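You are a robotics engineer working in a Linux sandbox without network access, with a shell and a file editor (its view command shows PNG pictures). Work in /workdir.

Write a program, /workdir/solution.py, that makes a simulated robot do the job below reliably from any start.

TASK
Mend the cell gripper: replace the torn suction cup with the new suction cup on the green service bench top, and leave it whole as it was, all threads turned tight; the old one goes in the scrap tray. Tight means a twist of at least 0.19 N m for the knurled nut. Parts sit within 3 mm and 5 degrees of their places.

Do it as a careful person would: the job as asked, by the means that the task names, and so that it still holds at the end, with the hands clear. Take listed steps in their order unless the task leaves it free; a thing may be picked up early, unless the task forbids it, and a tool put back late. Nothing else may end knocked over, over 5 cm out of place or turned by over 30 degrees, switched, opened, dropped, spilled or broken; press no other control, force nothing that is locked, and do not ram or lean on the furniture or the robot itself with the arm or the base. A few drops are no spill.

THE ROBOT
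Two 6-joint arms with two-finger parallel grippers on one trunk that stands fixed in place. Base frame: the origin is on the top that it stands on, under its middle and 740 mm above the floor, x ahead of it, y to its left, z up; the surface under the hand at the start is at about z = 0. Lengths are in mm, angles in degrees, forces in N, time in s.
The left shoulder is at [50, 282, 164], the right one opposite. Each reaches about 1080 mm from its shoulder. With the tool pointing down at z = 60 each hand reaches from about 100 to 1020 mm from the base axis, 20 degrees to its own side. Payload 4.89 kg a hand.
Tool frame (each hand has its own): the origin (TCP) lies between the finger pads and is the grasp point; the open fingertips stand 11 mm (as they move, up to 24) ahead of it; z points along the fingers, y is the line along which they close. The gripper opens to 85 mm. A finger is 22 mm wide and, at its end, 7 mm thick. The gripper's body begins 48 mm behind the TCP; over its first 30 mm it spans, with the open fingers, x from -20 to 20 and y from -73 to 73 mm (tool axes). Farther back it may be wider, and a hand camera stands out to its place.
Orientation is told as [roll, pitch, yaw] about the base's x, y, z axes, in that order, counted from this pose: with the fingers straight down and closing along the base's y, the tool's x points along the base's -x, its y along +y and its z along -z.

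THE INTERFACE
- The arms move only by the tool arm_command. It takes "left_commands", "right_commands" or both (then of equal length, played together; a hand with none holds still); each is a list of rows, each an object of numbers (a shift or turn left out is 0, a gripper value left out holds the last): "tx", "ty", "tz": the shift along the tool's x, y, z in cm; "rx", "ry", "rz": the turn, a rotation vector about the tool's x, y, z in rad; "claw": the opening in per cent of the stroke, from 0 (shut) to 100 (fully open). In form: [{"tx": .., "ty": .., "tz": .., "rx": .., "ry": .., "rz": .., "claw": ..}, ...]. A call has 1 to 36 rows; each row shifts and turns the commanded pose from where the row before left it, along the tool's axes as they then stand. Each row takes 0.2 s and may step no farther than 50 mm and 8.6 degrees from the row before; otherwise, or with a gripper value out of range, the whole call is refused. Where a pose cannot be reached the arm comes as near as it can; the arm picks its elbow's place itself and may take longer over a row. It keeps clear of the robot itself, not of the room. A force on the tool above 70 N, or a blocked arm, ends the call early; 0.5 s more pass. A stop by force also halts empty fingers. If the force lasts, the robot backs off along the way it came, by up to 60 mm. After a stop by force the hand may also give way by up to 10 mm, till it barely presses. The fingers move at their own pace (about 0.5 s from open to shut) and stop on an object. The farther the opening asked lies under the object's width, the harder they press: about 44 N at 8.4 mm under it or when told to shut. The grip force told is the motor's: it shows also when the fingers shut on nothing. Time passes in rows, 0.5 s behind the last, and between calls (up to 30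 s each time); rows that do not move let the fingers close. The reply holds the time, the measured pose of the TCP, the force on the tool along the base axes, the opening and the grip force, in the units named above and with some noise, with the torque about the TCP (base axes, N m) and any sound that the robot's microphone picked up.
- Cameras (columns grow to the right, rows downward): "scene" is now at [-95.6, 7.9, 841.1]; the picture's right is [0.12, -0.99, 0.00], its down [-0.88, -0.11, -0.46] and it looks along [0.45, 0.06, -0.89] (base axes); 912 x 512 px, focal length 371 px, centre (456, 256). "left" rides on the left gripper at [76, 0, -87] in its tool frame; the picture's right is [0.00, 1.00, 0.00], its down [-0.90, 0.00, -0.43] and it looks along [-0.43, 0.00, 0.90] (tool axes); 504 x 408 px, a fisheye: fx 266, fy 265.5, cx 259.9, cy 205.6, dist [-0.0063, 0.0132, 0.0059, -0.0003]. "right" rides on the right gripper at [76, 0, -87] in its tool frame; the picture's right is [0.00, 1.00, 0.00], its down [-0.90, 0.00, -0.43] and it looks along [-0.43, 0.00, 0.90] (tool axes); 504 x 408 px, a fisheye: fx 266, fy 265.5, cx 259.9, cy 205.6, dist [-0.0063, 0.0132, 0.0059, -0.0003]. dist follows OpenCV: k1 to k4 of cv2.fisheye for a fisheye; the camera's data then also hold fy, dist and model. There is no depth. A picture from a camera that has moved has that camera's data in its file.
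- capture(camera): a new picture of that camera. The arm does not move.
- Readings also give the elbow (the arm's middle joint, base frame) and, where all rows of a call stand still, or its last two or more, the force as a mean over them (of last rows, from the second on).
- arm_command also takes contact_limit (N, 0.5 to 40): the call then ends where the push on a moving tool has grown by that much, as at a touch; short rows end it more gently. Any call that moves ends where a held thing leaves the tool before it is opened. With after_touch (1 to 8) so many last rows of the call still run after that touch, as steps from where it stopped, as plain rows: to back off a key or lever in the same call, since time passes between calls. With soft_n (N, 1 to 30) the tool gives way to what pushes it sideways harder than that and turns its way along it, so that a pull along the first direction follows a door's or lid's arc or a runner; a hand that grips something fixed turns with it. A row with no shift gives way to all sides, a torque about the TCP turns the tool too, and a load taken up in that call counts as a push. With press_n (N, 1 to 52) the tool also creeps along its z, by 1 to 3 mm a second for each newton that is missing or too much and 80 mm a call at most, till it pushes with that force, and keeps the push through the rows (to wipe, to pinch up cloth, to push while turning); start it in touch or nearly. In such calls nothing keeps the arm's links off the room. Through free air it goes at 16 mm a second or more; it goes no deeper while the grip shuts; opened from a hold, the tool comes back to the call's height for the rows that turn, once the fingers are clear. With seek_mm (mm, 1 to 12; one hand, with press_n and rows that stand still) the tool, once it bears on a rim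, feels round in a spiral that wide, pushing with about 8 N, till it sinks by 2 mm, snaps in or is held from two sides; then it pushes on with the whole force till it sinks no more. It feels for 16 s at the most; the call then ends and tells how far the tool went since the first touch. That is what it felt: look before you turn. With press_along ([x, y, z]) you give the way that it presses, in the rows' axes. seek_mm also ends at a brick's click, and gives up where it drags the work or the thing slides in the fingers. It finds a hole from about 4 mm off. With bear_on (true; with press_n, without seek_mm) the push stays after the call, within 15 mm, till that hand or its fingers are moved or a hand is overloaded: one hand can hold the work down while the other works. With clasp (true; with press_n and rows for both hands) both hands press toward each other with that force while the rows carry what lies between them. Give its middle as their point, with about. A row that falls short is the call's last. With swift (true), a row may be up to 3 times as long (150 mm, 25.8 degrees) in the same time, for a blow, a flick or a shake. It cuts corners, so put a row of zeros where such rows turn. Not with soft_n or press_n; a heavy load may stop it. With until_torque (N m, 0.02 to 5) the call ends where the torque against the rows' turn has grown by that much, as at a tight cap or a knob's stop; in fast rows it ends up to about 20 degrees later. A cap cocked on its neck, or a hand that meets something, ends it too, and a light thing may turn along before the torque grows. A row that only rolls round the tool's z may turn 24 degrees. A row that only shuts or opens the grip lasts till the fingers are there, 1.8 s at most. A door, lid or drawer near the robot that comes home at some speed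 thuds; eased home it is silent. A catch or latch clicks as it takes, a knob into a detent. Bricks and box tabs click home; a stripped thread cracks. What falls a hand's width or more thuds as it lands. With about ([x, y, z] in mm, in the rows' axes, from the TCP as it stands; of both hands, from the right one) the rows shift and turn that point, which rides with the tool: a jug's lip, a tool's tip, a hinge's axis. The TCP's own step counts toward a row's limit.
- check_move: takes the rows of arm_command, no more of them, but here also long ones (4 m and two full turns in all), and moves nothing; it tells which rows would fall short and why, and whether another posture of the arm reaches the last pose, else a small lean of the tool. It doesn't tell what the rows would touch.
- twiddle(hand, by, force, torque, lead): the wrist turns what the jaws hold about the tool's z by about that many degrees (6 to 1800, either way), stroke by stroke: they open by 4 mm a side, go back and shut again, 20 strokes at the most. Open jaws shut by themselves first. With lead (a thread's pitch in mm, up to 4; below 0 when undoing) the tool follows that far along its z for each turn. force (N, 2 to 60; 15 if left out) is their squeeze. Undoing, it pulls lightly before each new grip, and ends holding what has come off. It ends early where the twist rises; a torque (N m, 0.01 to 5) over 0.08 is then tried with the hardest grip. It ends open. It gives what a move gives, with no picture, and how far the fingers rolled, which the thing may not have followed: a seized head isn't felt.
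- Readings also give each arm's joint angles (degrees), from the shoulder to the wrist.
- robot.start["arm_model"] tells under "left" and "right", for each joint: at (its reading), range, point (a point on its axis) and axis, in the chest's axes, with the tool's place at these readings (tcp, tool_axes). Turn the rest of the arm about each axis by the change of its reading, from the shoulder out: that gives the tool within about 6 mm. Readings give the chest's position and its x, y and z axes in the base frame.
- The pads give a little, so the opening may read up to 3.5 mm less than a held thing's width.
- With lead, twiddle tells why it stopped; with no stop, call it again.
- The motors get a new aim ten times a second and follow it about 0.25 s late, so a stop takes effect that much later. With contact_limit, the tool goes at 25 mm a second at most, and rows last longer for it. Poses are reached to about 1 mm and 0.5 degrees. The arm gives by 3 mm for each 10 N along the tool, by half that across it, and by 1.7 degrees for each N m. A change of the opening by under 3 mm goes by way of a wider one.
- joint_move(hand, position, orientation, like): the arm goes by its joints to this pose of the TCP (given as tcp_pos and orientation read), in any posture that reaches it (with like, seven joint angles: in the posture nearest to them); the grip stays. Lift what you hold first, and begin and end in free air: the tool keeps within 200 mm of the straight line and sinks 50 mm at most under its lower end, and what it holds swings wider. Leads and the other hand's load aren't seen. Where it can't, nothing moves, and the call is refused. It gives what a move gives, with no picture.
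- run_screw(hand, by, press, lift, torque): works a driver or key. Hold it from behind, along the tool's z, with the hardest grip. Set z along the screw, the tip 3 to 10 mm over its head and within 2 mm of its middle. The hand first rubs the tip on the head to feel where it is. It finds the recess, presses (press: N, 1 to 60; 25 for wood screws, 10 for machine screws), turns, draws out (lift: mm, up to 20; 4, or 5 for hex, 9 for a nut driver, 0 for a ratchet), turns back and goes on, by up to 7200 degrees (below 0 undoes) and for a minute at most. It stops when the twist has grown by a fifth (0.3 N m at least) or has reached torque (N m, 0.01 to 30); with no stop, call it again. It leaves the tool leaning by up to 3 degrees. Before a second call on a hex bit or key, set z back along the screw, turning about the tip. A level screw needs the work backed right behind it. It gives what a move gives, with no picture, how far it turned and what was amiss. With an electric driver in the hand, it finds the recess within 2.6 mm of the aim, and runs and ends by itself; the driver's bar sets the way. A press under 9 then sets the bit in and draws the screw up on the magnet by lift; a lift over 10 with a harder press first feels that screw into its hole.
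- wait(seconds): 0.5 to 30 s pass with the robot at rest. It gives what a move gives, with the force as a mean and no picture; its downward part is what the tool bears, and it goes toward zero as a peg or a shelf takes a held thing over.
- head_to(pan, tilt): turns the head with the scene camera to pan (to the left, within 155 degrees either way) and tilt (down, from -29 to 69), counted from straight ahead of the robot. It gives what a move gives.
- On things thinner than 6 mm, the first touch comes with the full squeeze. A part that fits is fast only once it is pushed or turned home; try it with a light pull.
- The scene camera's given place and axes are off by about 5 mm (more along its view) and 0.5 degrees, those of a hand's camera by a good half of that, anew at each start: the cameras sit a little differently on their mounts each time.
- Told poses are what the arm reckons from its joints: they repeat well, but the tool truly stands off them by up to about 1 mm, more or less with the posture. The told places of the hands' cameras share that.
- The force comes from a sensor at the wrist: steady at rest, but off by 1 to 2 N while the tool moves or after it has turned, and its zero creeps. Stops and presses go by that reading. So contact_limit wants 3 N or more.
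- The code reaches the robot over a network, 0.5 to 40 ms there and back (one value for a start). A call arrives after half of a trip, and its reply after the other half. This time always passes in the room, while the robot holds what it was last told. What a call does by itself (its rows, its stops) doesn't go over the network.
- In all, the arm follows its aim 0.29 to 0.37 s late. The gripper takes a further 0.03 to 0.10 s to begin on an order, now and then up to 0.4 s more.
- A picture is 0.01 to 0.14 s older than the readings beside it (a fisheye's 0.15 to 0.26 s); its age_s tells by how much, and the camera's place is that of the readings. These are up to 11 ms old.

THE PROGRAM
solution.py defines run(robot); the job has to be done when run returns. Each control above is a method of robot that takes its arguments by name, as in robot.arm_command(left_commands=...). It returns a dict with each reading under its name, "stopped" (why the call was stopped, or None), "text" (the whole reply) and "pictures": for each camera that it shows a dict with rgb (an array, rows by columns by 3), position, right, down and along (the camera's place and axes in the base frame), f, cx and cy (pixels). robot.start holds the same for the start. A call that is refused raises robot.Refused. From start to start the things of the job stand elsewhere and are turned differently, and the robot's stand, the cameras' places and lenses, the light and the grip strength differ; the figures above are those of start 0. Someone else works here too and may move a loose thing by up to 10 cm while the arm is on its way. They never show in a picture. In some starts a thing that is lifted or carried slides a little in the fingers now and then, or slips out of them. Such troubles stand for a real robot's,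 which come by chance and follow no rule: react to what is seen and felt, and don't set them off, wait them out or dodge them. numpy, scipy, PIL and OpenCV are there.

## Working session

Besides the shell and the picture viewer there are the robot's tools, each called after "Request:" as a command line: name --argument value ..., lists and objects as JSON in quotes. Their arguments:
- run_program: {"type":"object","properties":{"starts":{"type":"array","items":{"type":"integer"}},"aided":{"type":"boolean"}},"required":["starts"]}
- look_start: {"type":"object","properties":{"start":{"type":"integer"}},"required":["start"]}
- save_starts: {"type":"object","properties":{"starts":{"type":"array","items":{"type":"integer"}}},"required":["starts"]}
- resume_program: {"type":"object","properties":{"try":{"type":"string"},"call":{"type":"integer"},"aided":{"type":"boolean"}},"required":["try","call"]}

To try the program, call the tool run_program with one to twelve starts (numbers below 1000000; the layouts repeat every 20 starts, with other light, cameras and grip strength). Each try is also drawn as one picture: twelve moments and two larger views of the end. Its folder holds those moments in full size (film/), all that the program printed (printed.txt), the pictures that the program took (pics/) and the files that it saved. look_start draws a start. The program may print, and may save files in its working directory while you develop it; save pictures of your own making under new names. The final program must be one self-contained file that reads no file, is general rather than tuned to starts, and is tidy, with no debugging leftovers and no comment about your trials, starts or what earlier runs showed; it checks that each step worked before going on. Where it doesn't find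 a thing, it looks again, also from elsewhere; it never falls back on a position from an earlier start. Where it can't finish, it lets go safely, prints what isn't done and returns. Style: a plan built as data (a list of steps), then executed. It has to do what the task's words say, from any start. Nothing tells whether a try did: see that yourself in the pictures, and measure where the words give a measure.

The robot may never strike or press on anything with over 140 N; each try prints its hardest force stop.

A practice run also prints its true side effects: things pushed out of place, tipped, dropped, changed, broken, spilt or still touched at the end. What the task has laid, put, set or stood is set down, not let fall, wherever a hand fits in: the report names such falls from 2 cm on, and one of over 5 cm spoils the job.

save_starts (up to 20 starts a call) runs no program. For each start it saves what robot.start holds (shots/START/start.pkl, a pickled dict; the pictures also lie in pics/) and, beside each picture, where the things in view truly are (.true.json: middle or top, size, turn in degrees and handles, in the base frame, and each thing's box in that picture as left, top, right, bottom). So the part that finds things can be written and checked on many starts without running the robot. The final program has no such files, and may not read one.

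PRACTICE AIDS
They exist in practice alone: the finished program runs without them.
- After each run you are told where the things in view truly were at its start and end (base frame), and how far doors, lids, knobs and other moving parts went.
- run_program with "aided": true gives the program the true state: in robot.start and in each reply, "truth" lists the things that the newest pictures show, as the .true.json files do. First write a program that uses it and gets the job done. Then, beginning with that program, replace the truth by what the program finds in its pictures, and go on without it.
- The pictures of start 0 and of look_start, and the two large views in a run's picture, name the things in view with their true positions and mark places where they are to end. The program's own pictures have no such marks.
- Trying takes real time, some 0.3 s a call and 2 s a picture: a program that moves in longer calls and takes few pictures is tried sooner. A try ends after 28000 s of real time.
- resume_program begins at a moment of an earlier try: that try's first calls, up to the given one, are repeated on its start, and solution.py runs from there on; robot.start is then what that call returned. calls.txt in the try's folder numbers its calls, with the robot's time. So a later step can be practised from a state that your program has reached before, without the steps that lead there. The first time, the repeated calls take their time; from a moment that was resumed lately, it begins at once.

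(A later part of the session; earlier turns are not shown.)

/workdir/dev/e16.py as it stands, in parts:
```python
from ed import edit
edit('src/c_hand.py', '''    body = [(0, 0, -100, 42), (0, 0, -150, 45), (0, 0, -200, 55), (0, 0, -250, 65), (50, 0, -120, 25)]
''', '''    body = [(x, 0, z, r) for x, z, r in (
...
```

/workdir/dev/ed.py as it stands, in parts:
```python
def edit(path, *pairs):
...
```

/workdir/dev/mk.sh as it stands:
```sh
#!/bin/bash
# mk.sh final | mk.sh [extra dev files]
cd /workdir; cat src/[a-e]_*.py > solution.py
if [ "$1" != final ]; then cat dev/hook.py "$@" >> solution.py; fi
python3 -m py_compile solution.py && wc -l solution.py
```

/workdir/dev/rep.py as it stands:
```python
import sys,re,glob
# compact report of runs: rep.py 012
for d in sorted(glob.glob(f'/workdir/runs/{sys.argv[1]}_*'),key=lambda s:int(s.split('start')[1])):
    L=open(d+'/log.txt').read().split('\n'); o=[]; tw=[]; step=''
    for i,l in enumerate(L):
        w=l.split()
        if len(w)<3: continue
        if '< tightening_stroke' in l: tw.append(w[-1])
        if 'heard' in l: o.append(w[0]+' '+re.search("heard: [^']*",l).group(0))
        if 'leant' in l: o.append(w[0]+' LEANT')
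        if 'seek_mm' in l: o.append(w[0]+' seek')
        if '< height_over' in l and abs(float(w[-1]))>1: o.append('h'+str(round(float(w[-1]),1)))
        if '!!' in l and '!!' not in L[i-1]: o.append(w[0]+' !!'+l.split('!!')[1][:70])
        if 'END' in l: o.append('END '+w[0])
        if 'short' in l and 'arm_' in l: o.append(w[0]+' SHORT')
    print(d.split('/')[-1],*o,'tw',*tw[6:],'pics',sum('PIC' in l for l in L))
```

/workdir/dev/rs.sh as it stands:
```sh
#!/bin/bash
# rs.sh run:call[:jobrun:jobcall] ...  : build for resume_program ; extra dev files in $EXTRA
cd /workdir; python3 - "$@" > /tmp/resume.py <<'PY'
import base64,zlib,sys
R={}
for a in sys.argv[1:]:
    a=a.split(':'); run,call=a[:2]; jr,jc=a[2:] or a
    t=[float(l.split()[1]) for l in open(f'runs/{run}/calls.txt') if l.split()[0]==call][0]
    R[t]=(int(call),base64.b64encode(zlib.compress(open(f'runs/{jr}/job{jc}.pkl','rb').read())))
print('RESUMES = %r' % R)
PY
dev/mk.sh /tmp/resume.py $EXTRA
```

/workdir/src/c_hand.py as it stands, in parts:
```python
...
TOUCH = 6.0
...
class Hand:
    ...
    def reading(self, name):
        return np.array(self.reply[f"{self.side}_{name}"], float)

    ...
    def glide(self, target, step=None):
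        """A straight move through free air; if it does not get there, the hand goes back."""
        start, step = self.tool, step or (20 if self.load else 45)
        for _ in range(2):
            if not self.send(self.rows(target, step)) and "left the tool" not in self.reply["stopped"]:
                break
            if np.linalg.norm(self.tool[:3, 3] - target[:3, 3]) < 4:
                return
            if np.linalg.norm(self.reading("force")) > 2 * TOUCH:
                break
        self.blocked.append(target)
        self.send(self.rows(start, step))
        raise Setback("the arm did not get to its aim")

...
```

```bash
cd /workdir; grep -HE "^ *[0-9.]+ +arm_ l" runs/03[24]_*/log.txt | python3 -c "
import sys,re
import numpy as np
n=0
for l in sys.stdin:
    m=re.findall(r'\[(-?[\d.]+), (-?[\d.]+), (-?[\d.]+)\]',l)
    if len(m)>=4 and float(m[0][2])>150 and np.linalg.norm(list(map(float,m[2])))>11: print(l[5:200].strip()); n+=1
" | head -50
```

```text
032_start217/log.txt: 316.8        arm_ l 12  [440.3, 69.3, 190.2] [-0.1, 0.0, 178.3] [6.7, -10.7, -8.3] [1.67, 1.04, -0.01] 84.8 0.0
032_start217/log.txt: 317.8        arm_ l 2  [518.7, 46.8, 190.9] [0.3, -0.1, 180.0] [6.4, -10.8, -8.9] [1.66, 1.0, 0.02] 84.8 0.1
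032_start217/log.txt: 318.7        arm_ l 1  [518.7, 47.1, 159.9] [-0.2, 0.0, 180.0] [6.7, -10.6, -8.1] [1.65, 1.04, 0.03] 84.8 0.2
032_start217/log.txt: 320.9        arm_ l 2  [519.2, -33.6, 159.2] [-0.3, 0.0, 180.0] [6.8, -10.5, -8.5] [1.64, 1.06, 0.02] 84.8 0.1
032_start217/log.txt: 323.9      arm_ l 1  [519.3, -33.1, 159.4] [-0.1, 0.0, 180.0] [7.4, -10.8, -8.3] [1.69, 1.15, 0.01] 44.8 0.1
032_start217/log.txt: 324.7      arm_ l 1  [519.2, -33.0, 190.2] [-0.1, 0.1, 180.0] [7.1, -11.2, -9.5] [1.74, 1.11, 0.01] 44.8 0.1
032_start217/log.txt: 326.2      arm_ l 4  [519.2, -33.0, 190.1] [0.0, 0.0, -99.2] [6.4, -9.9, -7.6] [1.55, 0.99, 0.02] 44.8 0.0
032_start217/log.txt: 327.3      arm_ l 2  [564.6, 7.8, 190.1] [-0.1, -0.1, -93.9] [5.5, -8.9, -7.2] [1.4, 0.84, 0.0] 44.8 0.1
032_start217/log.txt: 328.1      arm_ l 1  [564.6, 7.0, 164.1] [0.2, 0.1, -93.9] [5.7, -9.3, -6.8] [1.45, 0.88, 0.04] 44.8 0.0
034_start232/log.txt:   8.0     arm_ l 4  [305.8, -25.1, 290.6] [0.1, 0.0, 86.4] [-0.9, -7.2, -8.9] [1.01, -0.22, 0.01] 85.0 0.1
034_start232/log.txt:  10.0     arm_ l 1  [272.3, -0.5, 160.7] [0.1, 0.0, 85.4] [-0.6, -7.3, -8.9] [1.01, -0.17, -0.01] 85.0 0.0
034_start232/log.txt:  11.9     arm_ l 1  [272.1, -0.2, 190.1] [-0.1, 0.1, 85.4] [-0.7, -7.0, -9.2] [0.97, -0.21, -0.01] 85.0 0.1
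034_start232/log.txt:  18.5     arm_ l 4  [299.8, -32.8, 190.0] [0.0, 0.0, -89.2] [0.7, 7.6, 9.1] [-1.05, 0.17, 0.01] 85.0 0.1
034_start232/log.txt:  19.3     arm_ l 1  [267.7, -60.9, 189.8] [0.1, 0.1, -94.2] [0.6, 7.8, 9.9] [-1.07, 0.18, 0.01] 85.0 0.0
034_start232/log.txt:  20.1     arm_ l 1  [266.7, -60.0, 160.3] [0.0, 0.0, -94.2] [1.1, 7.9, 9.9] [-1.07, 0.25, 0.04] 85.0 0.1
034_start232/log.txt:  22.0     arm_ l 1  [267.0, -59.6, 189.9] [0.0, -0.1, -94.2] [1.0, 7.5, 9.7] [-1.04, 0.24, 0.0] 85.0 0.1
034_start232/log.txt:  23.4     arm_ l 4  [267.1, -59.9, 189.8] [0.0, -0.1, 175.4] [1.1, 10.5, 13.1] [-1.45, 0.28, 0.0] 85.0 0.1
034_start232/log.txt:  24.2     arm_ l 1  [239.7, -28.2, 189.9] [0.3, 0.0, 176.0] [1.0, 10.5, 13.6] [-1.43, 0.3, 0.01] 85.0 0.0
034_start232/log.txt:  25.1     arm_ l 1  [239.8, -28.2, 160.5] [-0.3, 0.0, 175.6] [1.4, 10.4, 13.5] [-1.47, 0.33, 0.03] 85.0 0.0
034_start232/log.txt:  27.9      arm_ l 1  [239.6, -27.8, 189.8] [-0.3, 0.0, 175.6] [1.4, 11.0, 12.9] [-1.53, 0.33, -0.02] 85.0 0.0
034_start232/log.txt:  28.7      arm_ l 1  [260.7, -28.1, 189.9] [-0.3, -0.1, 175.6] [1.1, 10.6, 13.2] [-1.48, 0.26, 0.0] 85.0 0.0
034_start232/log.txt:  44.8     arm_ l 8  [325.9, -2.8, 290.1] [-0.1, 0.1, 177.5] [1.1, 10.1, 12.9] [-1.4, 0.29, 0.01] 38.1 0.1
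034_start232/log.txt:  46.0     arm_ l 3  [267.9, -28.3, 190.2] [-0.2, -0.1, 171.1] [1.5, 10.5, 13.2] [-1.46, 0.33, 0.01] 38.1 0.0
034_start232/log.txt:  46.8     arm_ l 1  [267.7, -28.3, 190.9] [-0.1, -0.1, 170.6] [1.1, 10.2, 13.3] [-1.4, 0.3, 0.02] 38.1 0.1
034_start232/log.txt:  47.7     arm_ l 1  [267.9, -28.5, 163.5] [-0.1, -0.1, 170.6] [1.2, 10.0, 13.4] [-1.38, 0.3, 0.01] 38.1 0.0
034_start232/log.txt: 276.6      arm_ l 5  [267.3, -66.3, 190.5] [0.1, -0.3, -4.3] [0.7, 7.9, 9.4] [-1.07, 0.21, -0.03] 85.0 0.0
034_start232/log.txt: 277.6      arm_ l 2  [318.0, -68.0, 189.4] [0.2, 0.2, 0.4] [0.4, 7.5, 9.1] [-1.03, 0.15, -0.01] 85.0 0.0
034_start232/log.txt: 278.4      arm_ l 1  [318.4, -67.9, 189.5] [0.2, 0.1, 0.3] [0.4, 7.4, 9.1] [-1.02, 0.15, -0.02] 85.0 0.0
034_start232/log.txt: 280.5      arm_ l 2  [317.5, 11.3, 190.2] [-0.6, -0.4, -0.2] [0.3, 7.6, 9.4] [-1.02, 0.14, -0.04] 85.0 0.1
034_start232/log.txt: 328.1      arm_ l 4  [267.7, -28.8, 190.4] [0.4, -0.4, -1.2] [0.4, 7.5, 9.2] [-1.04, 0.17, 0.0] 85.0 0.1
034_start232/log.txt: 329.1      arm_ l 2  [318.4, -68.4, 190.0] [-0.1, 0.3, 0.1] [0.1, 7.3, 9.1] [-1.01, 0.1, -0.01] 85.0 0.0
034_start232/log.txt: 329.9      arm_ l 1  [317.4, -68.3, 189.8] [-0.2, 0.2, 0.5] [0.0, 7.6, 9.1] [-1.03, 0.09, 0.0] 85.0 0.0
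034_start232/log.txt: 332.0      arm_ l 2  [317.4, 12.5, 190.0] [0.0, -0.3, 0.1] [0.9, 7.7, 9.1] [-1.06, 0.21, -0.01] 85.0 0.1
034_start232/log.txt: 335.0        arm_ l 5  [166.6, -135.9, 191.0] [-0.1, -0.1, -30.2] [0.8, 10.5, 12.7] [-1.43, 0.26, -0.02] 85.0 0.0
034_start232/log.txt: 335.8        arm_ l 1  [167.8, -135.3, 159.9] [0.0, 0.0, -29.9] [0.8, 10.3, 12.9] [-1.39, 0.22, 0.01] 85.0 0.0
034_start232/log.txt: 337.9        arm_ l 2  [207.4, -66.6, 159.4] [-0.2, 0.0, -29.9] [0.2, 10.5, 12.4] [-1.42, 0.14, 0.0] 85.0 0.1
034_start232/log.txt: 342.9      arm_ l 1  [207.2, -66.9, 159.4] [0.0, 0.0, -29.9] [0.3, 10.2, 12.6] [-1.39, 0.15, 0.01] 38.5 0.1
034_start232/log.txt: 343.8      arm_ l 1  [207.8, -66.3, 190.5] [0.0, 0.0, -29.9] [0.8, 10.0, 12.5] [-1.38, 0.24, 0.0] 38.5 0.1
034_start232/log.txt: 344.8      arm_ l 2  [259.9, -66.6, 190.6] [-0.1, 0.1, -29.9] [0.9, 10.2, 12.8] [-1.42, 0.25, 0.02] 38.5 0.0
034_start232/log.txt: 346.2      arm_ l 4  [143.3, -76.2, 189.4] [0.2, 0.1, -55.9] [1.2, 12.4, 15.5] [-1.71, 0.33, -0.01] 38.5 0.1
034_start232/log.txt: 347.0      arm_ l 1  [143.4, -75.8, 163.6] [-0.2, 0.0, -55.8] [1.3, 12.7, 15.4] [-1.74, 0.33, 0.02] 38.5 0.0
034_start232/log.txt: 388.0     arm_ l 8  [317.0, 11.3, 190.5] [-0.2, 0.1, 177.9] [0.4, 7.3, 8.6] [-0.99, 0.15, 0.0] 37.4 0.1
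034_start232/log.txt: 390.7     arm_ l 1  [268.0, -28.5, 163.7] [0.0, -0.1, 170.2] [0.6, 6.7, 9.0] [-0.93, 0.17, -0.01] 37.4 0.1
034_start234/log.txt: 302.2        arm_ l 12  [440.4, 46.0, 190.0] [-0.2, -0.1, 176.5] [2.4, 0.9, 13.5] [-0.02, 0.74, -0.25] 84.8 0.1
034_start234/log.txt: 303.2        arm_ l 2  [490.3, 55.6, 189.6] [-0.2, -0.3, -179.9] [2.1, 0.7, 13.3] [0.01, 0.67, -0.26] 84.8 0.0
034_start234/log.txt: 304.0        arm_ l 1  [489.9, 55.6, 159.8] [0.3, 0.2, -179.9] [2.6, 0.9, 14.3] [0.01, 0.79, -0.25] 84.8 0.2
034_start234/log.txt: 306.1        arm_ l 2  [490.7, -24.6, 160.1] [-0.4, 0.2, -179.9] [2.5, 1.1, 13.4] [-0.06, 0.78, -0.26] 84.8 0.0
034_start234/log.txt: 309.1      arm_ l 1  [490.8, -24.5, 160.1] [-0.2, -0.2, -179.9] [2.2, 1.1, 13.6] [-0.05, 0.71, -0.26] 44.8 0.1
034_start234/log.txt: 309.9      arm_ l 1  [490.1, -24.3, 189.9] [0.0, 0.0, -179.9] [2.6, 1.1, 13.2] [-0.03, 0.76, -0.27] 44.8 0.0
034_start234/log.txt: 311.3      arm_ l 4  [490.2, -24.1, 189.9] [0.1, 0.1, -92.4] [2.4, 0.8, 11.1] [0.0, 0.69, -0.23] 44.8 0.0Exception ignored on flushing sys.stdout:
BrokenPipeError: [Errno 32] Broken pipe
```

```bash
cd /workdir; python3 - <<'E'
import sys; sys.path.insert(0,'dev')
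from ed import edit
edit('src/c_hand.py',
'''        start, step = self.tool, step or (20 if self.load else 45)
''','''        start, force, step = self.tool, self.reading("force"), step or (20 if self.load else 45)
''',
'''np.linalg.norm(self.reading("force")) > 2 * TOUCH''','''np.linalg.norm(self.reading("force") - force) > 3 * TOUCH''')
E
dev/rs.sh 036_start306:256
```

```text
1528 solution.py
```

Request:
resume_program --try "036_start306" --call 256 --aided true

```text
start 306: the program ran to its end; ended at 712 s after 278 calls; force stops 0; side effects: none; picture: runs/040_start306/film.png
truly, at the start (base frame, mm): suction cup middle [318.0, 59.0, 90.0], turned -90.0 degrees; suction cup middle [318.0, 80.0, 90.0], turned -90.0 degrees; suction cup middle [254.0, 25.0, 26.0], turned -126.0 degrees; suction cup middle [318.0, -37.0, 90.0], turned -90.0 degrees; retaining plate middle [318.0, 21.0, 98.0], turned -90.0 degrees; knurled nut middle [318.0, 21.0, 115.0], turned -90.0 degrees; torn suction cup middle [318.0, -17.0, 90.0], turned -90.0 degrees; grip scrap top [308.0, -126.0, 4.0], turned -14.0 degrees
truly, at the end (base frame, mm): suction cup middle [318.0, 59.0, 90.0], turned -90.0 degrees; suction cup middle [318.0, 80.0, 90.0], turned -90.0 degrees; suction cup middle [318.0, -17.0, 90.0], turned 169.0 degrees; suction cup middle [318.0, -37.0, 90.0], turned -90.0 degrees; retaining plate middle [317.0, 22.0, 98.0], turned -90.0 degrees; knurled nut middle [318.0, 21.0, 115.0], turned -147.0 degrees; torn suction cup middle [309.0, -124.0, 30.0], turned -143.0 degrees; grip scrap top [308.0, -126.0, 4.0], turned -14.0 degrees; scrap tray middle [308.0, -126.0, 18.0], turned -14.0 degrees
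put the retaining plate back: the plate slipped out of the fingers
The cell gripper is mended.
```

```bash
cd /workdir; python3 dev/rep.py 040; cat dev/lg.sh; W=200 dev/lg.sh 040_start306 350 470 | head -120
```

```text
040_start306 392.2 heard: thud 392.2 !! carry Setback('the plate slipped out of the fingers') END 712.4 tw 0.0389 0.3 pics 21
#!/bin/bash
# lg.sh run t0 t1 [grep]
awk -v a=$2 -v b=$3 '$1>=a && $1<=b' /workdir/runs/$1/log.txt | grep -E "${4:-.}" | grep -v -E "^ *[0-9.]+ +(wait|> height|< check_grip|< look_pair)" | sed -E "s/ +/ /g; s/, /,/g; s/'contact_limit'/cl/; s/; the commanded pose.*//; s/\(left hand\)//; s/arm_ l/a/; s/the force on the tool changed by as much as was asked/touch/" | cut -c1-${W:-190}
 351.9 SAVED 257 seat plate
 351.9 > seat . plate
 351.9 > pick . plate
 351.9 > locate . plate
 351.9 > look_pair . [589.8 17.1 13. ] 160 .
 353.1 a 2 [589.6,17.3,190.5] [-0.2,-0.2,-31.8] [-0.5,-0.1,-1.3] [-0.01,-0.06,0.0] 0.0 33.2 
 354.6 a 1 [589.6,17.2,190.4] [-0.2,-0.1,-31.8] [-0.4,-0.2,-1.1] [0.03,-0.04,0.0] 85.2 0.0 
 355.7 a 2 [515.6,16.5,190.0] [-0.2,-0.3,-31.8] [-0.4,0.0,-0.9] [0.0,-0.03,0.0] 85.2 0.2 
 357.9 a 7 [515.6,16.4,189.8] [0.4,0.0,175.5] [2.7,1.4,-0.5] [-0.18,0.47,0.09] 85.2 0.0 
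 358.9 a 2 [539.8,56.7,190.6] [-0.2,0.0,179.8] [3.2,2.0,-0.8] [-0.28,0.53,0.09] 85.2 0.0 
 359.8 a 1 [539.9,56.7,159.8] [0.2,-0.1,-179.7] [2.9,1.5,-0.6] [-0.2,0.51,0.08] 85.2 0.0 
 360.8 PIC v001 suct [318,-17,90] t0 y169.0; reta [596,14,10] t0 y-119.0; knur [246,-8,8] t0 y-74.0; torn [309,-124,30] t0 y-143.0; scra [308,-126,18] t0 y-14.0
 361.9 a 2 [539.3,-22.3,159.1] [-0.4,0.1,179.8] [3.4,1.7,-1.0] [-0.23,0.59,0.1] 85.2 0.0 
 362.9 PIC v002 suct [318,-17,90] t0 y169.0; reta [596,14,10] t0 y-119.0; knur [246,-8,8] t0 y-74.0; torn [309,-124,30] t0 y-143.0; scra [308,-126,18] t0 y-14.0
 362.9 > spot . plate [2]
 362.9 fit 2 (6,6,8,12,12,8) (<[595.4 14.1 -0. ] tilt 1.4 yaw 61.1>,0.966)
 362.9 fit 2 (6,6,8,12,12,8) (<[595.4 14.1 -0. ] tilt 1.4 yaw 61.1>,0.966)
 362.9 fit 2 (6,6,8,12,12,8) (<[594.6 22.7 35.6] tilt 86.6 yaw 63.6>,0.264)
 362.9 fit 2 (6,6,8,12,12,8) (<[602.4 13.5 16.8] tilt 96.1 yaw -110.2>,0.24)
 362.9 fit 2 (6,6,8,12,12,8) (<[595.5 14.1 6.2] tilt 177.7 yaw 61.1>,0.838)
 362.9 fit 2 (6,6,8,12,12,8) (<[595.5 14.1 6.2] tilt 177.4 yaw 61.1>,0.833)
 362.9 fit 2 (3,3,0.2,0,0,3) (<[595.6 14. 0. ] tilt 0.0 yaw 61.1>,0.947)
 362.9 < spot <[595.6 14. 0. ] tilt 0.0 yaw 61.1>
 362.9 < locate [2]
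 365.0 a 1 [539.5,-22.2,159.1] [-0.2,0.1,179.8] [3.1,1.8,-0.6] [-0.24,0.56,0.08] 44.4 0.1 
 365.8 a 1 [539.8,-22.1,190.9] [-0.2,0.1,179.8] [3.1,2.5,-0.9] [-0.33,0.53,0.08] 44.4 0.1 
 366.7 a 1 [516.2,-24.1,190.7] [-0.2,0.2,179.8] [3.0,1.7,-0.6] [-0.21,0.52,0.09] 44.4 0.0 
 369.7 a 11 [516.1,-24.1,190.3] [0.1,-0.1,69.5] [-4.2,-2.6,-1.4] [0.34,-0.7,-0.1] 44.4 0.0 
 371.3 a 5 [590.9,5.1,190.6] [-0.3,-35.1,61.2] [-4.4,-1.6,0.1] [0.17,-0.6,-0.34] 44.4 0.0 
 372.2 a 1 [591.1,5.8,164.0] [0.3,-35.1,60.9] [-4.0,-1.5,0.9] [0.08,-0.53,-0.32] 44.4 0.1 
 377.0 a 6 {cl: 10} [591.1,5.8,62.5] [-0.3,-34.8,61.3] [-0.4,-0.7,-0.5] [0.12,-0.06,0.0] 44.4 0.1 
 378.0 PIC v003 suct [318,-17,90] t0 y169.0; reta [596,14,10] t0 y-119.0; knur [246,-8,8] t0 y-74.0; torn [309,-124,30] t0 y-143.0; scra [308,-126,18] t0 y-14.0
 378.0 fit 1 (2,2,0,0,0,1) (<[595.8 13.3 0. ] tilt 0.0 yaw 60.9>,0.989)
 380.1 a 7 {cl: 6.0} [591.4,5.5,32.1] [-0.2,-34.9,61.2] [-0.2,0.6,-0.1] [-0.05,-0.03,-0.03] 44.4 0.1 
 381.4 a 3 {cl: 6.0} [591.2,5.6,26.8] [-0.2,-34.9,61.2] [0.2,0.4,0.3] [-0.07,0.02,0.0] 44.4 0.0 
 382.5 a 1 [591.0,5.5,26.8] [-0.1,-35.2,61.1] [0.6,0.5,2.6] [-0.16,0.11,0.06] 31.9 42.7 
 383.5 a 2 {cl: 15} [590.8,5.6,33.8] [0.0,-35.1,61.1] [-0.5,-0.3,-1.8] [0.1,-0.09,-0.03] 31.9 42.5 
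 383.5 > draw_out . plate
 383.5 GRIP <[ 7.5 0. 27.5] tilt 144.8 yaw 179.9>
 383.5 > stand_aside . plate
 383.5 > carry . plate . .
 390.8 a 11 [591.4,5.5,253.9] [0.0,-35.1,61.1] [0.2,-0.1,-1.5] [0.05,0.02,-0.02] 31.9 42.9 
 392.2 a 4 [516.6,4.5,253.9] [-0.1,-35.2,61.1] [0.6,0.3,-0.3] [-0.01,0.07,0.03] 0.0 34.5 ['heard: thud']
 392.2 !! carry Setback('the plate slipped out of the fingers')
 392.2 !! stand_aside Setback('the plate slipped out of the fingers')
 392.2 !! seat Setback('the plate slipped out of the fingers')
 392.2 SAVED 283 seat plate
 392.2 > seat . plate
 392.2 > pick . plate
 392.2 > locate . plate
 392.2 > look_pair . [516.6 4.5 13. ] 160 .
 393.7 a 1 [516.5,4.4,253.8] [0.0,-35.2,61.1] [0.1,-0.1,-0.7] [0.07,-0.02,0.02] 85.2 0.1 
 395.4 a 5 [516.8,4.2,253.9] [0.3,-0.2,76.8] [-1.4,-1.0,-1.1] [0.14,-0.18,-0.02] 85.2 0.1 
 398.5 a 12 [516.7,4.1,253.5] [-0.1,-0.3,178.7] [6.3,2.2,-1.0] [-0.27,1.1,0.17] 85.2 0.1 
 399.7 a 3 [466.5,44.7,190.6] [0.3,0.0,-179.8] [6.1,3.4,-1.0] [-0.43,1.08,0.15] 85.2 0.0 
 400.6 a 1 [466.8,44.2,160.0] [-0.3,0.0,-179.8] [6.6,2.8,-0.8] [-0.34,1.13,0.16] 85.2 0.1 
 401.6 PIC v004 suct [318,-17,90] t0 y169.0; reta [528,13,10] t0 y-119.0; knur [246,-8,8] t0 y-74.0; torn [309,-124,30] t0 y-143.0; scra [308,-126,18] t0 y-14.0
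 402.7 a 2 [465.8,-35.4,160.1] [0.1,0.0,179.7] [6.6,3.0,-1.3] [-0.39,1.12,0.16] 85.2 0.1 
 403.7 PIC v005 suct [318,-17,90] t0 y169.0; reta [528,13,10] t0 y-119.0; knur [246,-8,8] t0 y-74.0; torn [309,-124,30] t0 y-143.0; scra [308,-126,18] t0 y-14.0
 403.7 > spot . plate [2]
 403.7 fit 2 (6,6,8,12,12,8) (<[527.2 12.6 0.3] tilt 1.4 yaw 61.5>,0.945)
 403.7 fit 2 (6,6,8,12,12,8) (<[527.2 12.7 0.3] tilt 1.5 yaw 61.5>,0.955)
 403.7 fit 2 (6,6,8,12,12,8) (<[517.7 17.5 -0.5] tilt 74.9 yaw 62.2>,0.317)
 403.7 fit 2 (6,6,8,12,12,8) (<[529.2 10.8 3. ] tilt 86.7 yaw -127.7>,0.273)
 403.7 fit 2 (6,6,8,12,12,8) (<[527.1 12.7 6.5] tilt 175.7 yaw 61.4>,0.814)
 403.7 fit 2 (6,6,8,12,12,8) (<[527.2 12.7 6.5] tilt 179.3 yaw 61.4>,0.839)
 403.7 fit 2 (3,3,0.2,0,0,3) (<[527.5 12.5 0. ] tilt 0.0 yaw 61.5>,0.857)
 403.7 < spot <[527.2 12.7 0.5] tilt 1.5 yaw 61.5>
 403.7 < locate [2]
 406.3 a 1 [465.7,-35.5,159.8] [0.2,0.0,179.7] [6.7,3.1,-2.1] [-0.39,1.15,0.14] 43.9 0.1 
 407.1 a 1 [465.4,-35.6,190.1] [0.3,0.0,179.7] [6.3,2.7,-1.2] [-0.33,1.12,0.15] 43.9 0.1 
 408.4 a 3 [465.9,-35.3,190.0] [0.3,0.0,-125.2] [5.3,2.5,-1.6] [-0.32,0.93,0.15] 43.9 0.1 
 409.5 a 2 [527.8,12.1,189.6] [-1.8,-0.1,-118.8] [5.2,2.3,-2.1] [-0.28,0.93,0.17] 43.9 0.0 
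 410.3 a 1 [527.9,12.3,163.7] [-1.5,0.1,-118.3] [6.0,2.7,-1.6] [-0.33,1.04,0.18] 43.9 0.0 
 414.9 a 5 {cl: 10} [528.3,12.2,66.8] [-1.5,0.2,-118.4] [-0.9,0.3,-0.1] [-0.04,-0.12,0.01] 43.9 0.0 
 415.9 PIC v006 suct [318,-17,90] t0 y169.0; reta [528,13,10] t0 y-119.0; knur [246,-8,8] t0 y-74.0; torn [309,-124,30] t0 y-143.0; scra [308,-126,18] t0 y-14.0
 415.9 fit 1 (2,2,0,0,0,1) (<[527.9 12.5 0.5] tilt 1.5 yaw 61.5>,0.99)
 418.0 a 7 {cl: 6.0} [527.9,13.0,34.5] [-1.4,0.2,-118.4] [0.8,0.0,0.8] [0.01,0.1,-0.01] 43.9 0.1 
 419.3 a 3 {cl: 6.0} [527.8,12.3,29.5] [-1.9,0.0,-118.4] [-0.2,-0.2,0.2] [0.03,-0.02,0.01] 43.9 0.1 
 420.4 a 1 [527.9,12.3,29.7] [-1.9,0.0,-118.4] [0.0,-0.2,-0.1] [-0.01,-0.03,0.02] 31.9 42.5 
 421.6 a 3 {cl: 15} [527.9,12.4,37.7] [-1.9,0.0,-118.4] [-0.1,0.6,-1.3] [-0.08,-0.02,0.0] 31.9 42.6 
 421.6 > draw_out . plate
 421.6 GRIP <[ 0. 0.1 29.2] tilt 179.6 yaw 0.1>
 421.6 > stand_aside . plate
 421.6 > carry . plate . .
 428.1 a 11 [527.2,12.7,253.7] [-1.9,0.0,-118.4] [-0.5,0.4,-1.4] [-0.05,-0.08,-0.01] 31.9 42.8 
 429.2 a 2 [504.4,19.9,252.7] [-0.3,-0.3,-119.9] [-0.1,0.1,-1.1] [-0.02,-0.03,-0.02] 31.9 42.7 
 429.2 < carry <[504. 20. 0.] tilt 0.0 yaw 60.4>
 437.9 a 10 {cl: 10} [504.5,19.9,53.7] [-0.4,-0.3,-119.4] [-0.6,0.3,-0.2] [-0.05,-0.08,0.0] 31.9 42.6 
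 437.9 > check_grip . plate
 438.9 PIC v007 suct [318,-17,90] t0 y169.0; reta [505,21,34] t1 y-120.0; knur [246,-8,8] t0 y-74.0; torn [309,-124,30] t0 y-143.0; scra [308,-126,18] t0 y-14.0
 438.9 fit 1 (1,1,0,0,0,1) (<[505. 20.3 24.6] tilt 0.2 yaw 60.7>,0.981)
 438.9 fit 1 (4,1,4,0,8,1) (<[505. 20.3 23.9] tilt 0.1 yaw 60.7>,0.962)
 438.9 GRIP <[ 0.3 0.3 29.2] tilt 179.6 yaw -0.1>
 438.9 > lower . <[504. 20. 0.] tilt 0.0 yaw 60.4>
 440.4 a 4 {cl: 6.0} [503.9,19.9,38.2] [-0.5,0.2,-119.4] [0.3,0.6,-1.7] [-0.09,0.04,0.02] 31.9 42.6 
 441.9 a 4 {cl: 6.0} [503.6,20.0,32.6] [-0.5,0.2,-119.9] [0.0,-0.8,-0.1] [0.12,0.01,-0.01] 31.9 42.6 
 443.6 a 7 {cl: 6.0} [504.1,20.7,29.9] [-0.4,-0.2,-119.9] [-0.4,-0.4,0.0] [0.08,-0.11,0.0] 31.9 42.5 ["stopped in row 6 : touch
 443.6 < height_over 0.712
 443.6 > release . plate <[504. 20. 0.] tilt 0.0 yaw 60.4>
 444.6 a 1 [504.1,20.7,29.8] [-0.4,-0.2,-119.9] [-0.8,0.1,-0.6] [-0.01,-0.13,0.02] 43.7 0.1 
 446.5 a 3 {cl: 15} [503.7,20.6,60.1] [-0.4,-0.2,-119.9] [0.1,0.4,-1.3] [-0.06,0.04,-0.02] 43.7 0.1 
 446.5 > pick . plate
 446.5 > locate . plate
 446.5 > look_pair . [504. 20. 13.] 160 .
 447.8 a 3 [502.9,20.4,190.2] [-0.3,-0.2,-119.9] [0.0,0.1,-0.1] [-0.02,0.02,-0.01] 43.7 0.0 
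 448.8 a 1 [502.9,20.4,190.0] [-0.4,-0.2,-119.9] [0.3,-0.5,-0.4] [0.05,0.07,-0.02] 84.7 0.0 
 449.9 a 2 [503.2,20.3,189.8] [-0.2,-0.5,-164.0] [0.2,0.7,-0.9] [-0.1,0.05,-0.02] 84.7 0.0 
 451.0 a 2 [445.7,46.0,189.4] [0.2,0.2,-165.0] [1.4,0.6,-0.1] [-0.08,0.22,0.01] 84.7 0.1 
 451.9 a 1 [445.7,46.1,160.1] [0.0,0.1,-165.0] [0.0,0.9,0.3] [-0.13,0.01,0.0] 84.7 0.1 
 452.9 PIC v008 suct [318,-17,90] t0 y169.0; reta [504,21,10] t0 y-120.0; knur [246,-8,8] t0 y-74.0; torn [309,-124,30] t0 y-143.0; scra [308,-126,18] t0 y-14.0
 454.0 a 2 [465.7,-31.6,159.9] [-0.1,0.1,-165.0] [0.9,0.8,-0.4] [-0.12,0.16,0.01] 84.7 0.0 
 455.0 PIC v009 suct [318,-17,90] t0 y169.0; reta [504,21,10] t0 y-120.0; knur [246,-8,8] t0 y-74.0; torn [309,-124,30] t0 y-143.0; scra [308,-126,18] t0 y-14.0
 455.0 > spot . plate [2]
 455.0 fit 2 (6,6,8,12,12,8) (<[503.3 21.1 0.1] tilt 0.9 yaw 60.3>,0.913)
 455.0 fit 2 (6,6,8,12,12,8) (<[503.3 21.1 0.1] tilt 0.9 yaw 60.3>,0.913)
 455.0 fit 2 (6,6,8,12,12,8) (<[513. 20.3 13.2] tilt 111.4 yaw -117.5>,0.344)
 455.0 fit 2 (6,6,8,12,12,8) (<[509.3 20.1 15.4] tilt 90.4 yaw -112.0>,0.265)
 455.0 fit 2 (6,6,8,12,12,8) (<[503.6 20.9 6.4] tilt 176.5 yaw 60.3>,0.8)
 455.0 fit 2 (6,6,8,12,12,8) (<[503.6 20.9 6.4] tilt 176.1 yaw 60.3>,0.817)
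```

```bash
cd /workdir; dev/mk.sh final; awk 'length>120' solution.py; grep -n -i -E "truth|pickle|open\(" solution.py; cp -r src /tmp/src_041
```

```text
1437 solution.py
966:            self.lay_open(part)
1135:    def lay_open(self, part):
```

Request:
run_program --starts '[400,401,402,403,404,405,406,407,408,409,410,411]'

```text
start 400: the program ran to its end; ended at 548 s after 405 calls; force stops 0; side effects: none; picture: runs/041_start400/film.png
truly, at the start (base frame, mm): suction cup middle [368.0, 59.0, 90.0], turned -90.0 degrees; suction cup middle [368.0, 80.0, 90.0], turned -90.0 degrees; suction cup middle [263.0, -11.0, 26.0], turned -177.0 degrees; suction cup middle [368.0, -37.0, 90.0], turned -90.0 degrees; retaining plate middle [368.0, 21.0, 98.0], turned -90.0 degrees; knurled nut middle [368.0, 21.0, 115.0], turned -90.0 degrees; torn suction cup middle [368.0, -17.0, 90.0], turned -90.0 degrees; grip scrap top [379.0, -137.0, 4.0], turned -99.0 degrees; scrap tray middle [379.0, -137.0, 18.0], turned -99.0 degrees
truly, at the end (base frame, mm): suction cup middle [368.0, 59.0, 90.0], turned -90.0 degrees; suction cup middle [368.0, 79.0, 90.0], turned -90.0 degrees; suction cup middle [368.0, -17.0, 90.0], turned -178.0 degrees; suction cup middle [368.0, -38.0, 90.0], turned -90.0 degrees; retaining plate middle [368.0, 21.0, 98.0], turned -90.0 degrees; knurled nut middle [368.0, 21.0, 115.0], turned -112.0 degrees; torn suction cup middle [379.0, -137.0, 30.0], turned -89.0 degrees; grip scrap top [379.0, -137.0, 4.0], turned -99.0 degrees; scrap tray middle [379.0, -137.0, 18.0], turned -99.0 degrees
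The cell gripper is mended.

start 401: the program ran to its end; ended at 566 s after 430 calls; force stops 0; side effects: none; picture: runs/041_start401/film.png
truly, at the start (base frame, mm): suction cup middle [318.0, 9.0, 90.0], turned -90.0 degrees; suction cup middle [318.0, 30.0, 90.0], turned -90.0 degrees; suction cup middle [419.0, 74.0, 26.0], turned 137.0 degrees; suction cup middle [318.0, -87.0, 90.0], turned -90.0 degrees; retaining plate middle [318.0, -29.0, 98.0], turned -90.0 degrees; knurled nut middle [318.0, -29.0, 115.0], turned -90.0 degrees; torn suction cup middle [318.0, -67.0, 90.0], turned -90.0 degrees; grip scrap top [358.0, -178.0, 4.0], turned 106.0 degrees; scrap tray middle [358.0, -178.0, 18.0], turned 106.0 degrees
truly, at the end (base frame, mm): suction cup middle [318.0, 9.0, 90.0], turned -90.0 degrees; suction cup middle [318.0, 29.0, 90.0], turned -90.0 degrees; suction cup middle [319.0, -67.0, 90.0], turned 107.0 degrees; suction cup middle [318.0, -88.0, 90.0], turned -90.0 degrees; retaining plate middle [318.0, -30.0, 98.0], turned -90.0 degrees; knurled nut middle [318.0, -29.0, 115.0], turned -132.0 degrees; torn suction cup middle [359.0, -178.0, 30.0], turned -85.0 degrees; grip scrap top [358.0, -178.0, 4.0], turned 106.0 degrees; scrap tray middle [358.0, -178.0, 18.0], turned 106.0 degrees
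set the nut on its stud: the nut is no longer where it was seen
The cell gripper is mended.

start 402: the program ran to its end; ended at 587 s after 431 calls; force stops 0; side effects: none; picture: runs/041_start402/film.png
truly, at the start (base frame, mm): suction cup middle [268.0, 9.0, 90.0], turned -90.0 degrees; suction cup middle [268.0, 30.0, 90.0], turned -90.0 degrees; suction cup middle [306.0, 134.0, 26.0], turned 30.0 degrees; suction cup middle [268.0, -87.0, 90.0], turned -90.0 degrees; retaining plate middle [268.0, -29.0, 98.0], turned -90.0 degrees; knurled nut middle [268.0, -29.0, 115.0], turned -90.0 degrees; torn suction cup middle [268.0, -67.0, 90.0], turned -90.0 degrees; grip scrap top [267.0, -185.0, 4.0], turned 17.0 degrees; scrap tray middle [267.0, -185.0, 18.0], turned 17.0 degrees
truly, at the end (base frame, mm): suction cup middle [268.0, 9.0, 90.0], turned -90.0 degrees; suction cup middle [268.0, 30.0, 90.0], turned -90.0 degrees; suction cup middle [269.0, -67.0, 90.0], turned -61.0 degrees; suction cup middle [268.0, -87.0, 90.0], turned -90.0 degrees; retaining plate middle [268.0, -29.0, 98.0], turned -90.0 degrees; knurled nut middle [268.0, -29.0, 115.0], turned -95.0 degrees; torn suction cup middle [268.0, -185.0, 30.0], turned -93.0 degrees; grip scrap top [267.0, -185.0, 4.0], turned 17.0 degrees; scrap tray middle [267.0, -185.0, 18.0], turned 17.0 degrees
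set the nut on its stud: the nut is no longer where it was seen
The cell gripper is mended.

start 403: the program ran to its end; ended at 550 s after 405 calls; force stops 0; side effects: none; picture: runs/041_start403/film.png
truly, at the start (base frame, mm): suction cup middle [318.0, 59.0, 90.0], turned -90.0 degrees; suction cup middle [318.0, 80.0, 90.0], turned -90.0 degrees; suction cup middle [448.0, 38.0, 26.0], turned 108.0 degrees; suction cup middle [318.0, -37.0, 90.0], turned -90.0 degrees; retaining plate middle [318.0, 21.0, 98.0], turned -90.0 degrees; knurled nut middle [318.0, 21.0, 115.0], turned -90.0 degrees; torn suction cup middle [318.0, -17.0, 90.0], turned -90.0 degrees; grip scrap top [318.0, -169.0, 4.0], turned -90.0 degrees; scrap tray middle [318.0, -169.0, 18.0], turned -90.0 degrees
truly, at the end (base frame, mm): suction cup middle [318.0, 59.0, 90.0], turned -90.0 degrees; suction cup middle [318.0, 79.0, 90.0], turned -90.0 degrees; suction cup middle [318.0, -18.0, 90.0], turned 77.0 degrees; suction cup middle [318.0, -38.0, 90.0], turned -90.0 degrees; retaining plate middle [319.0, 21.0, 98.0], turned -90.0 degrees; knurled nut middle [318.0, 21.0, 115.0], turned -115.0 degrees; torn suction cup middle [320.0, -170.0, 30.0], turned -100.0 degrees; grip scrap top [318.0, -169.0, 4.0], turned -90.0 degrees; scrap tray middle [318.0, -169.0, 18.0], turned -90.0 degrees
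The cell gripper is mended.

start 404: the program ran to its end; ended at 547 s after 429 calls; force stops 0; side effects: none; picture: runs/041_start404/film.png
truly, at the start (base frame, mm): suction cup middle [368.0, 59.0, 90.0], turned -90.0 degrees; suction cup middle [368.0, 80.0, 90.0], turned -90.0 degrees; suction cup middle [282.0, 74.0, 26.0], turned 27.0 degrees; suction cup middle [368.0, -37.0, 90.0], turned -90.0 degrees; retaining plate middle [368.0, 21.0, 98.0], turned -90.0 degrees; knurled nut middle [368.0, 21.0, 115.0], turned -90.0 degrees; torn suction cup middle [368.0, -17.0, 90.0], turned -90.0 degrees; grip scrap top [326.0, -102.0, 4.0], turned 180.0 degrees; scrap tray middle [326.0, -102.0, 18.0], turned 180.0 degrees
truly, at the end (base frame, mm): suction cup middle [368.0, 59.0, 90.0], turned -90.0 degrees; suction cup middle [368.0, 79.0, 90.0], turned -90.0 degrees; suction cup middle [368.0, -17.0, 90.0], turned 59.0 degrees; suction cup middle [368.0, -38.0, 90.0], turned -90.0 degrees; retaining plate middle [369.0, 21.0, 98.0], turned -90.0 degrees; knurled nut middle [368.0, 21.0, 115.0], turned -109.0 degrees; torn suction cup middle [327.0, -102.0, 30.0], turned -90.0 degrees; grip scrap top [326.0, -102.0, 4.0], turned 180.0 degrees; scrap tray middle [326.0, -102.0, 18.0], turned 180.0 degrees
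set the retaining plate aside: the plate slipped out of the fingers
put the retaining plate back: the plate slipped out of the fingers
The cell gripper is mended.

start 405: the program ran to its end; ended at 593 s after 439 calls; force stops 0; side effects: none; picture: runs/041_start405/film.png
truly, at the start (base frame, mm): suction cup middle [368.0, 59.0, 90.0], turned -90.0 degrees; suction cup middle [368.0, 80.0, 90.0], turned -90.0 degrees; suction cup middle [218.0, 79.0, 26.0], turned -66.0 degrees; suction cup middle [368.0, -37.0, 90.0], turned -90.0 degrees; retaining plate middle [368.0, 21.0, 98.0], turned -90.0 degrees; knurled nut middle [368.0, 21.0, 115.0], turned -90.0 degrees; torn suction cup middle [368.0, -17.0, 90.0], turned -90.0 degrees; grip scrap top [317.0, -115.0, 4.0], turned 153.0 degrees; scrap tray middle [317.0, -115.0, 18.0], turned 153.0 degrees
truly, at the end (base frame, mm): suction cup middle [368.0, 59.0, 90.0], turned -90.0 degrees; suction cup middle [368.0, 79.0, 90.0], turned -90.0 degrees; suction cup middle [368.0, -17.0, 90.0], turned -86.0 degrees; suction cup middle [368.0, -38.0, 90.0], turned -90.0 degrees; retaining plate middle [368.0, 20.0, 98.0], turned -90.0 degrees; knurled nut middle [368.0, 21.0, 115.0], turned -61.0 degrees; torn suction cup middle [318.0, -116.0, 30.0], turned -97.0 degrees; grip scrap top [317.0, -116.0, 4.0], turned 153.0 degrees; scrap tray middle [317.0, -116.0, 18.0], turned 153.0 degrees
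set the nut on its stud: the nut is no longer where it was seen
The cell gripper is mended.

start 406: the program ran to its end; ended at 541 s after 402 calls; force stops 0; side effects: none; picture: runs/041_start406/film.png
truly, at the start (base frame, mm): suction cup middle [318.0, 59.0, 90.0], turned -90.0 degrees; suction cup middle [318.0, 80.0, 90.0], turned -90.0 degrees; suction cup middle [254.0, 25.0, 26.0], turned -126.0 degrees; suction cup middle [318.0, -37.0, 90.0], turned -90.0 degrees; retaining plate middle [318.0, 21.0, 98.0], turned -90.0 degrees; knurled nut middle [318.0, 21.0, 115.0], turned -90.0 degrees; torn suction cup middle [318.0, -17.0, 90.0], turned -90.0 degrees; grip scrap top [308.0, -126.0, 4.0], turned -14.0 degrees; scrap tray middle [308.0, -126.0, 18.0], turned -14.0 degrees
truly, at the end (base frame, mm): suction cup middle [318.0, 59.0, 90.0], turned -90.0 degrees; suction cup middle [318.0, 80.0, 90.0], turned -90.0 degrees; suction cup middle [318.0, -17.0, 90.0], turned -66.0 degrees; suction cup middle [318.0, -38.0, 90.0], turned -90.0 degrees; retaining plate middle [319.0, 21.0, 98.0], turned -90.0 degrees; knurled nut middle [318.0, 21.0, 115.0], turned -133.0 degrees; torn suction cup middle [309.0, -127.0, 30.0], turned -103.0 degrees; grip scrap top [308.0, -126.0, 4.0], turned -14.0 degrees; scrap tray middle [308.0, -126.0, 18.0], turned -14.0 degrees
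The cell gripper is mended.

start 407: the program ran to its end; ended at 558 s after 402 calls; force stops 0; side effects: none; picture: runs/041_start407/film.png
truly, at the start (base frame, mm): suction cup middle [268.0, 59.0, 90.0], turned -90.0 degrees; suction cup middle [268.0, 80.0, 90.0], turned -90.0 degrees; suction cup middle [184.0, 142.0, 26.0], turned -42.0 degrees; suction cup middle [268.0, -37.0, 90.0], turned -90.0 degrees; retaining plate middle [268.0, 21.0, 98.0], turned -90.0 degrees; knurled nut middle [268.0, 21.0, 115.0], turned -90.0 degrees; torn suction cup middle [268.0, -17.0, 90.0], turned -90.0 degrees; grip scrap top [268.0, -169.0, 4.0], turned -90.0 degrees; scrap tray middle [268.0, -169.0, 18.0], turned -90.0 degrees
truly, at the end (base frame, mm): suction cup middle [268.0, 59.0, 90.0], turned -90.0 degrees; suction cup middle [268.0, 79.0, 90.0], turned -90.0 degrees; suction cup middle [268.0, -17.0, 90.0], turned -70.0 degrees; suction cup middle [268.0, -38.0, 90.0], turned -90.0 degrees; retaining plate middle [269.0, 21.0, 98.0], turned -90.0 degrees; knurled nut middle [268.0, 21.0, 115.0], turned -99.0 degrees; torn suction cup middle [269.0, -170.0, 30.0], turned -101.0 degrees; grip scrap top [268.0, -169.0, 4.0], turned -90.0 degrees; scrap tray middle [268.0, -169.0, 18.0], turned -90.0 degrees
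The cell gripper is mended.

start 408: the program ran to its end; ended at 556 s after 403 calls; force stops 0; side effects: none; picture: runs/041_start408/film.png
truly, at the start (base frame, mm): suction cup middle [418.0, 59.0, 90.0], turned -90.0 degrees; suction cup middle [418.0, 80.0, 90.0], turned -90.0 degrees; suction cup middle [341.0, 24.0, 26.0], turned -46.0 degrees; suction cup middle [418.0, -37.0, 90.0], turned -90.0 degrees; retaining plate middle [418.0, 21.0, 98.0], turned -90.0 degrees; knurled nut middle [418.0, 21.0, 115.0], turned -90.0 degrees; torn suction cup middle [418.0, -17.0, 90.0], turned -90.0 degrees; grip scrap top [418.0, -169.0, 4.0], turned -90.0 degrees; scrap tray middle [418.0, -169.0, 18.0], turned -90.0 degrees; battery cell middle [404.0, 511.0, 37.0], turned 107.0 degrees
truly, at the end (base frame, mm): suction cup middle [418.0, 59.0, 90.0], turned -90.0 degrees; suction cup middle [418.0, 79.0, 90.0], turned -90.0 degrees; suction cup middle [418.0, -17.0, 90.0], turned -17.0 degrees; suction cup middle [418.0, -38.0, 90.0], turned -90.0 degrees; retaining plate middle [417.0, 21.0, 98.0], turned -90.0 degrees; knurled nut middle [418.0, 21.0, 115.0], turned -132.0 degrees; torn suction cup middle [419.0, -169.0, 30.0], turned -100.0 degrees; grip scrap top [418.0, -169.0, 4.0], turned -90.0 degrees; scrap tray middle [418.0, -169.0, 18.0], turned -90.0 degrees
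The cell gripper is mended.

start 409: the program ran to its end; ended at 551 s after 409 calls; force stops 0; side effects: none; picture: runs/041_start409/film.png
truly, at the start (base frame, mm): suction cup middle [418.0, 59.0, 90.0], turned -90.0 degrees; suction cup middle [418.0, 80.0, 90.0], turned -90.0 degrees; suction cup middle [510.0, 65.0, 26.0], turned 90.0 degrees; suction cup middle [418.0, -37.0, 90.0], turned -90.0 degrees; retaining plate middle [418.0, 21.0, 98.0], turned -90.0 degrees; knurled nut middle [418.0, 21.0, 115.0], turned -90.0 degrees; torn suction cup middle [418.0, -17.0, 90.0], turned -90.0 degrees; grip scrap top [459.0, -123.0, 4.0], turned 96.0 degrees; battery cell middle [404.0, 511.0, 37.0], turned 107.0 degrees; battery cell middle [404.0, 543.0, 37.0], turned 40.0 degrees; battery cell middle [340.0, 511.0, 37.0], turned 65.0 degrees; scrap tray middle [459.0, -123.0, 18.0], turned 96.0 degrees; battery cell middle [404.0, 575.0, 37.0], turned -27.0 degrees; battery cell middle [340.0, 543.0, 37.0], turned -2.0 degrees; battery cell middle [404.0, 607.0, 37.0], turned -94.0 degrees
truly, at the end (base frame, mm): suction cup middle [418.0, 59.0, 90.0], turned -90.0 degrees; suction cup middle [418.0, 79.0, 90.0], turned -90.0 degrees; suction cup middle [418.0, -17.0, 90.0], turned 150.0 degrees; suction cup middle [418.0, -37.0, 90.0], turned -90.0 degrees; retaining plate middle [418.0, 21.0, 98.0], turned -90.0 degrees; knurled nut middle [418.0, 21.0, 115.0], turned -91.0 degrees; torn suction cup middle [459.0, -123.0, 30.0], turned -95.0 degrees; grip scrap top [459.0, -123.0, 4.0], turned 96.0 degrees; scrap tray middle [459.0, -123.0, 18.0], turned 96.0 degrees
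The cell gripper is mended.

start 410: the program ran to its end; ended at 553 s after 418 calls; force stops 0; side effects: none; picture: runs/041_start410/film.png
truly, at the start (base frame, mm): suction cup middle [418.0, 59.0, 90.0], turned -90.0 degrees; suction cup middle [418.0, 80.0, 90.0], turned -90.0 degrees; suction cup middle [278.0, 103.0, 26.0], turned -21.0 degrees; suction cup middle [418.0, -37.0, 90.0], turned -90.0 degrees; retaining plate middle [418.0, 21.0, 98.0], turned -90.0 degrees; knurled nut middle [418.0, 21.0, 115.0], turned -90.0 degrees; torn suction cup middle [418.0, -17.0, 90.0], turned -90.0 degrees; grip scrap top [458.0, -101.0, 4.0], turned -179.0 degrees; scrap tray middle [458.0, -101.0, 18.0], turned -179.0 degrees; battery cell middle [404.0, 511.0, 37.0], turned 107.0 degrees; battery cell middle [340.0, 511.0, 37.0], turned 65.0 degrees; battery cell middle [404.0, 543.0, 37.0], turned 40.0 degrees
truly, at the end (base frame, mm): suction cup middle [418.0, 59.0, 90.0], turned -90.0 degrees; suction cup middle [418.0, 80.0, 90.0], turned -90.0 degrees; suction cup middle [418.0, -17.0, 90.0], turned -31.0 degrees; suction cup middle [418.0, -38.0, 90.0], turned -90.0 degrees; retaining plate middle [419.0, 21.0, 98.0], turned -90.0 degrees; knurled nut middle [418.0, 21.0, 115.0], turned -95.0 degrees; torn suction cup middle [459.0, -102.0, 30.0], turned -89.0 degrees; grip scrap top [458.0, -101.0, 4.0], turned -179.0 degrees; scrap tray middle [458.0, -101.0, 18.0], turned -179.0 degrees
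The cell gripper is mended.

start 411: the program ran to its end; ended at 678 s after 523 calls; force stops 0; side effects: none; picture: runs/041_start411/film.png
truly, at the start (base frame, mm): suction cup middle [418.0, 59.0, 90.0], turned -90.0 degrees; suction cup middle [418.0, 80.0, 90.0], turned -90.0 degrees; suction cup middle [316.0, -42.0, 26.0], turned 140.0 degrees; suction cup middle [418.0, -37.0, 90.0], turned -90.0 degrees; retaining plate middle [418.0, 21.0, 98.0], turned -90.0 degrees; knurled nut middle [418.0, 21.0, 115.0], turned -90.0 degrees; torn suction cup middle [418.0, -17.0, 90.0], turned -90.0 degrees; grip scrap top [418.0, -169.0, 4.0], turned -90.0 degrees; scrap tray middle [418.0, -169.0, 18.0], turned -90.0 degrees
truly, at the end (base frame, mm): suction cup middle [418.0, 59.0, 90.0], turned -90.0 degrees; suction cup middle [418.0, 79.0, 90.0], turned -90.0 degrees; suction cup middle [418.0, -17.0, 90.0], turned 139.0 degrees; suction cup middle [418.0, -38.0, 90.0], turned -90.0 degrees; retaining plate middle [418.0, 20.0, 98.0], turned -90.0 degrees; knurled nut middle [418.0, 21.0, 115.0], turned -95.0 degrees; torn suction cup middle [419.0, -169.0, 30.0], turned -81.0 degrees; grip scrap top [418.0, -169.0, 4.0], turned -90.0 degrees; scrap tray middle [418.0, -169.0, 18.0], turned -90.0 degrees
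set the retaining plate aside: the plate slipped out of the fingers
set the nut on its stud: the nut slipped out of the fingers
set the nut on its stud: the nut slipped out of the fingers
The cell gripper is mended.
```

```bash
cd /workdir; ls runs/041_start411 runs/041_start411/film; tail -30 runs/041_start411/calls.txt | cut -c1-220
```

```text
runs/041_start411:
calls.txt
film
film.png
pics
printed.txt
solution.py

runs/041_start411/film:
00_0s.png
01_33s.png
02_64s.png
03_98s.png
04_125s.png
05_174s.png
06_215s.png
07_298s.png
08_370s.png
09_514s.png
10_602s.png
11_678s.png
494 650.4 s arm_command
495 651.4 s arm_command
496 652.5 s arm_command
497 653.5 s arm_command
498 654.6 s arm_command
499 655.6 s arm_command
500 656.7 s arm_command
501 657.5 s arm_command
502 658.4 s arm_command
503 659.2 s arm_command
504 660.1 s arm_command
505 660.9 s arm_command
506 661.8 s arm_command
507 662.6 s arm_command
508 663.5 s arm_command
509 664.4 s arm_command
510 665.2 s arm_command
511 666.0 s arm_command
512 667.5 s arm_command
513 668.6 s arm_command
514 669.8 s arm_command
515 671.5 s arm_command
516 672.3 s arm_command
517 673.4 s wait
518 673.4 s capture
519 674.4 s arm_command
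520 675.5 s wait
521 675.5 s capture
522 676.5 s arm_command
523 677.7 s arm_command
```

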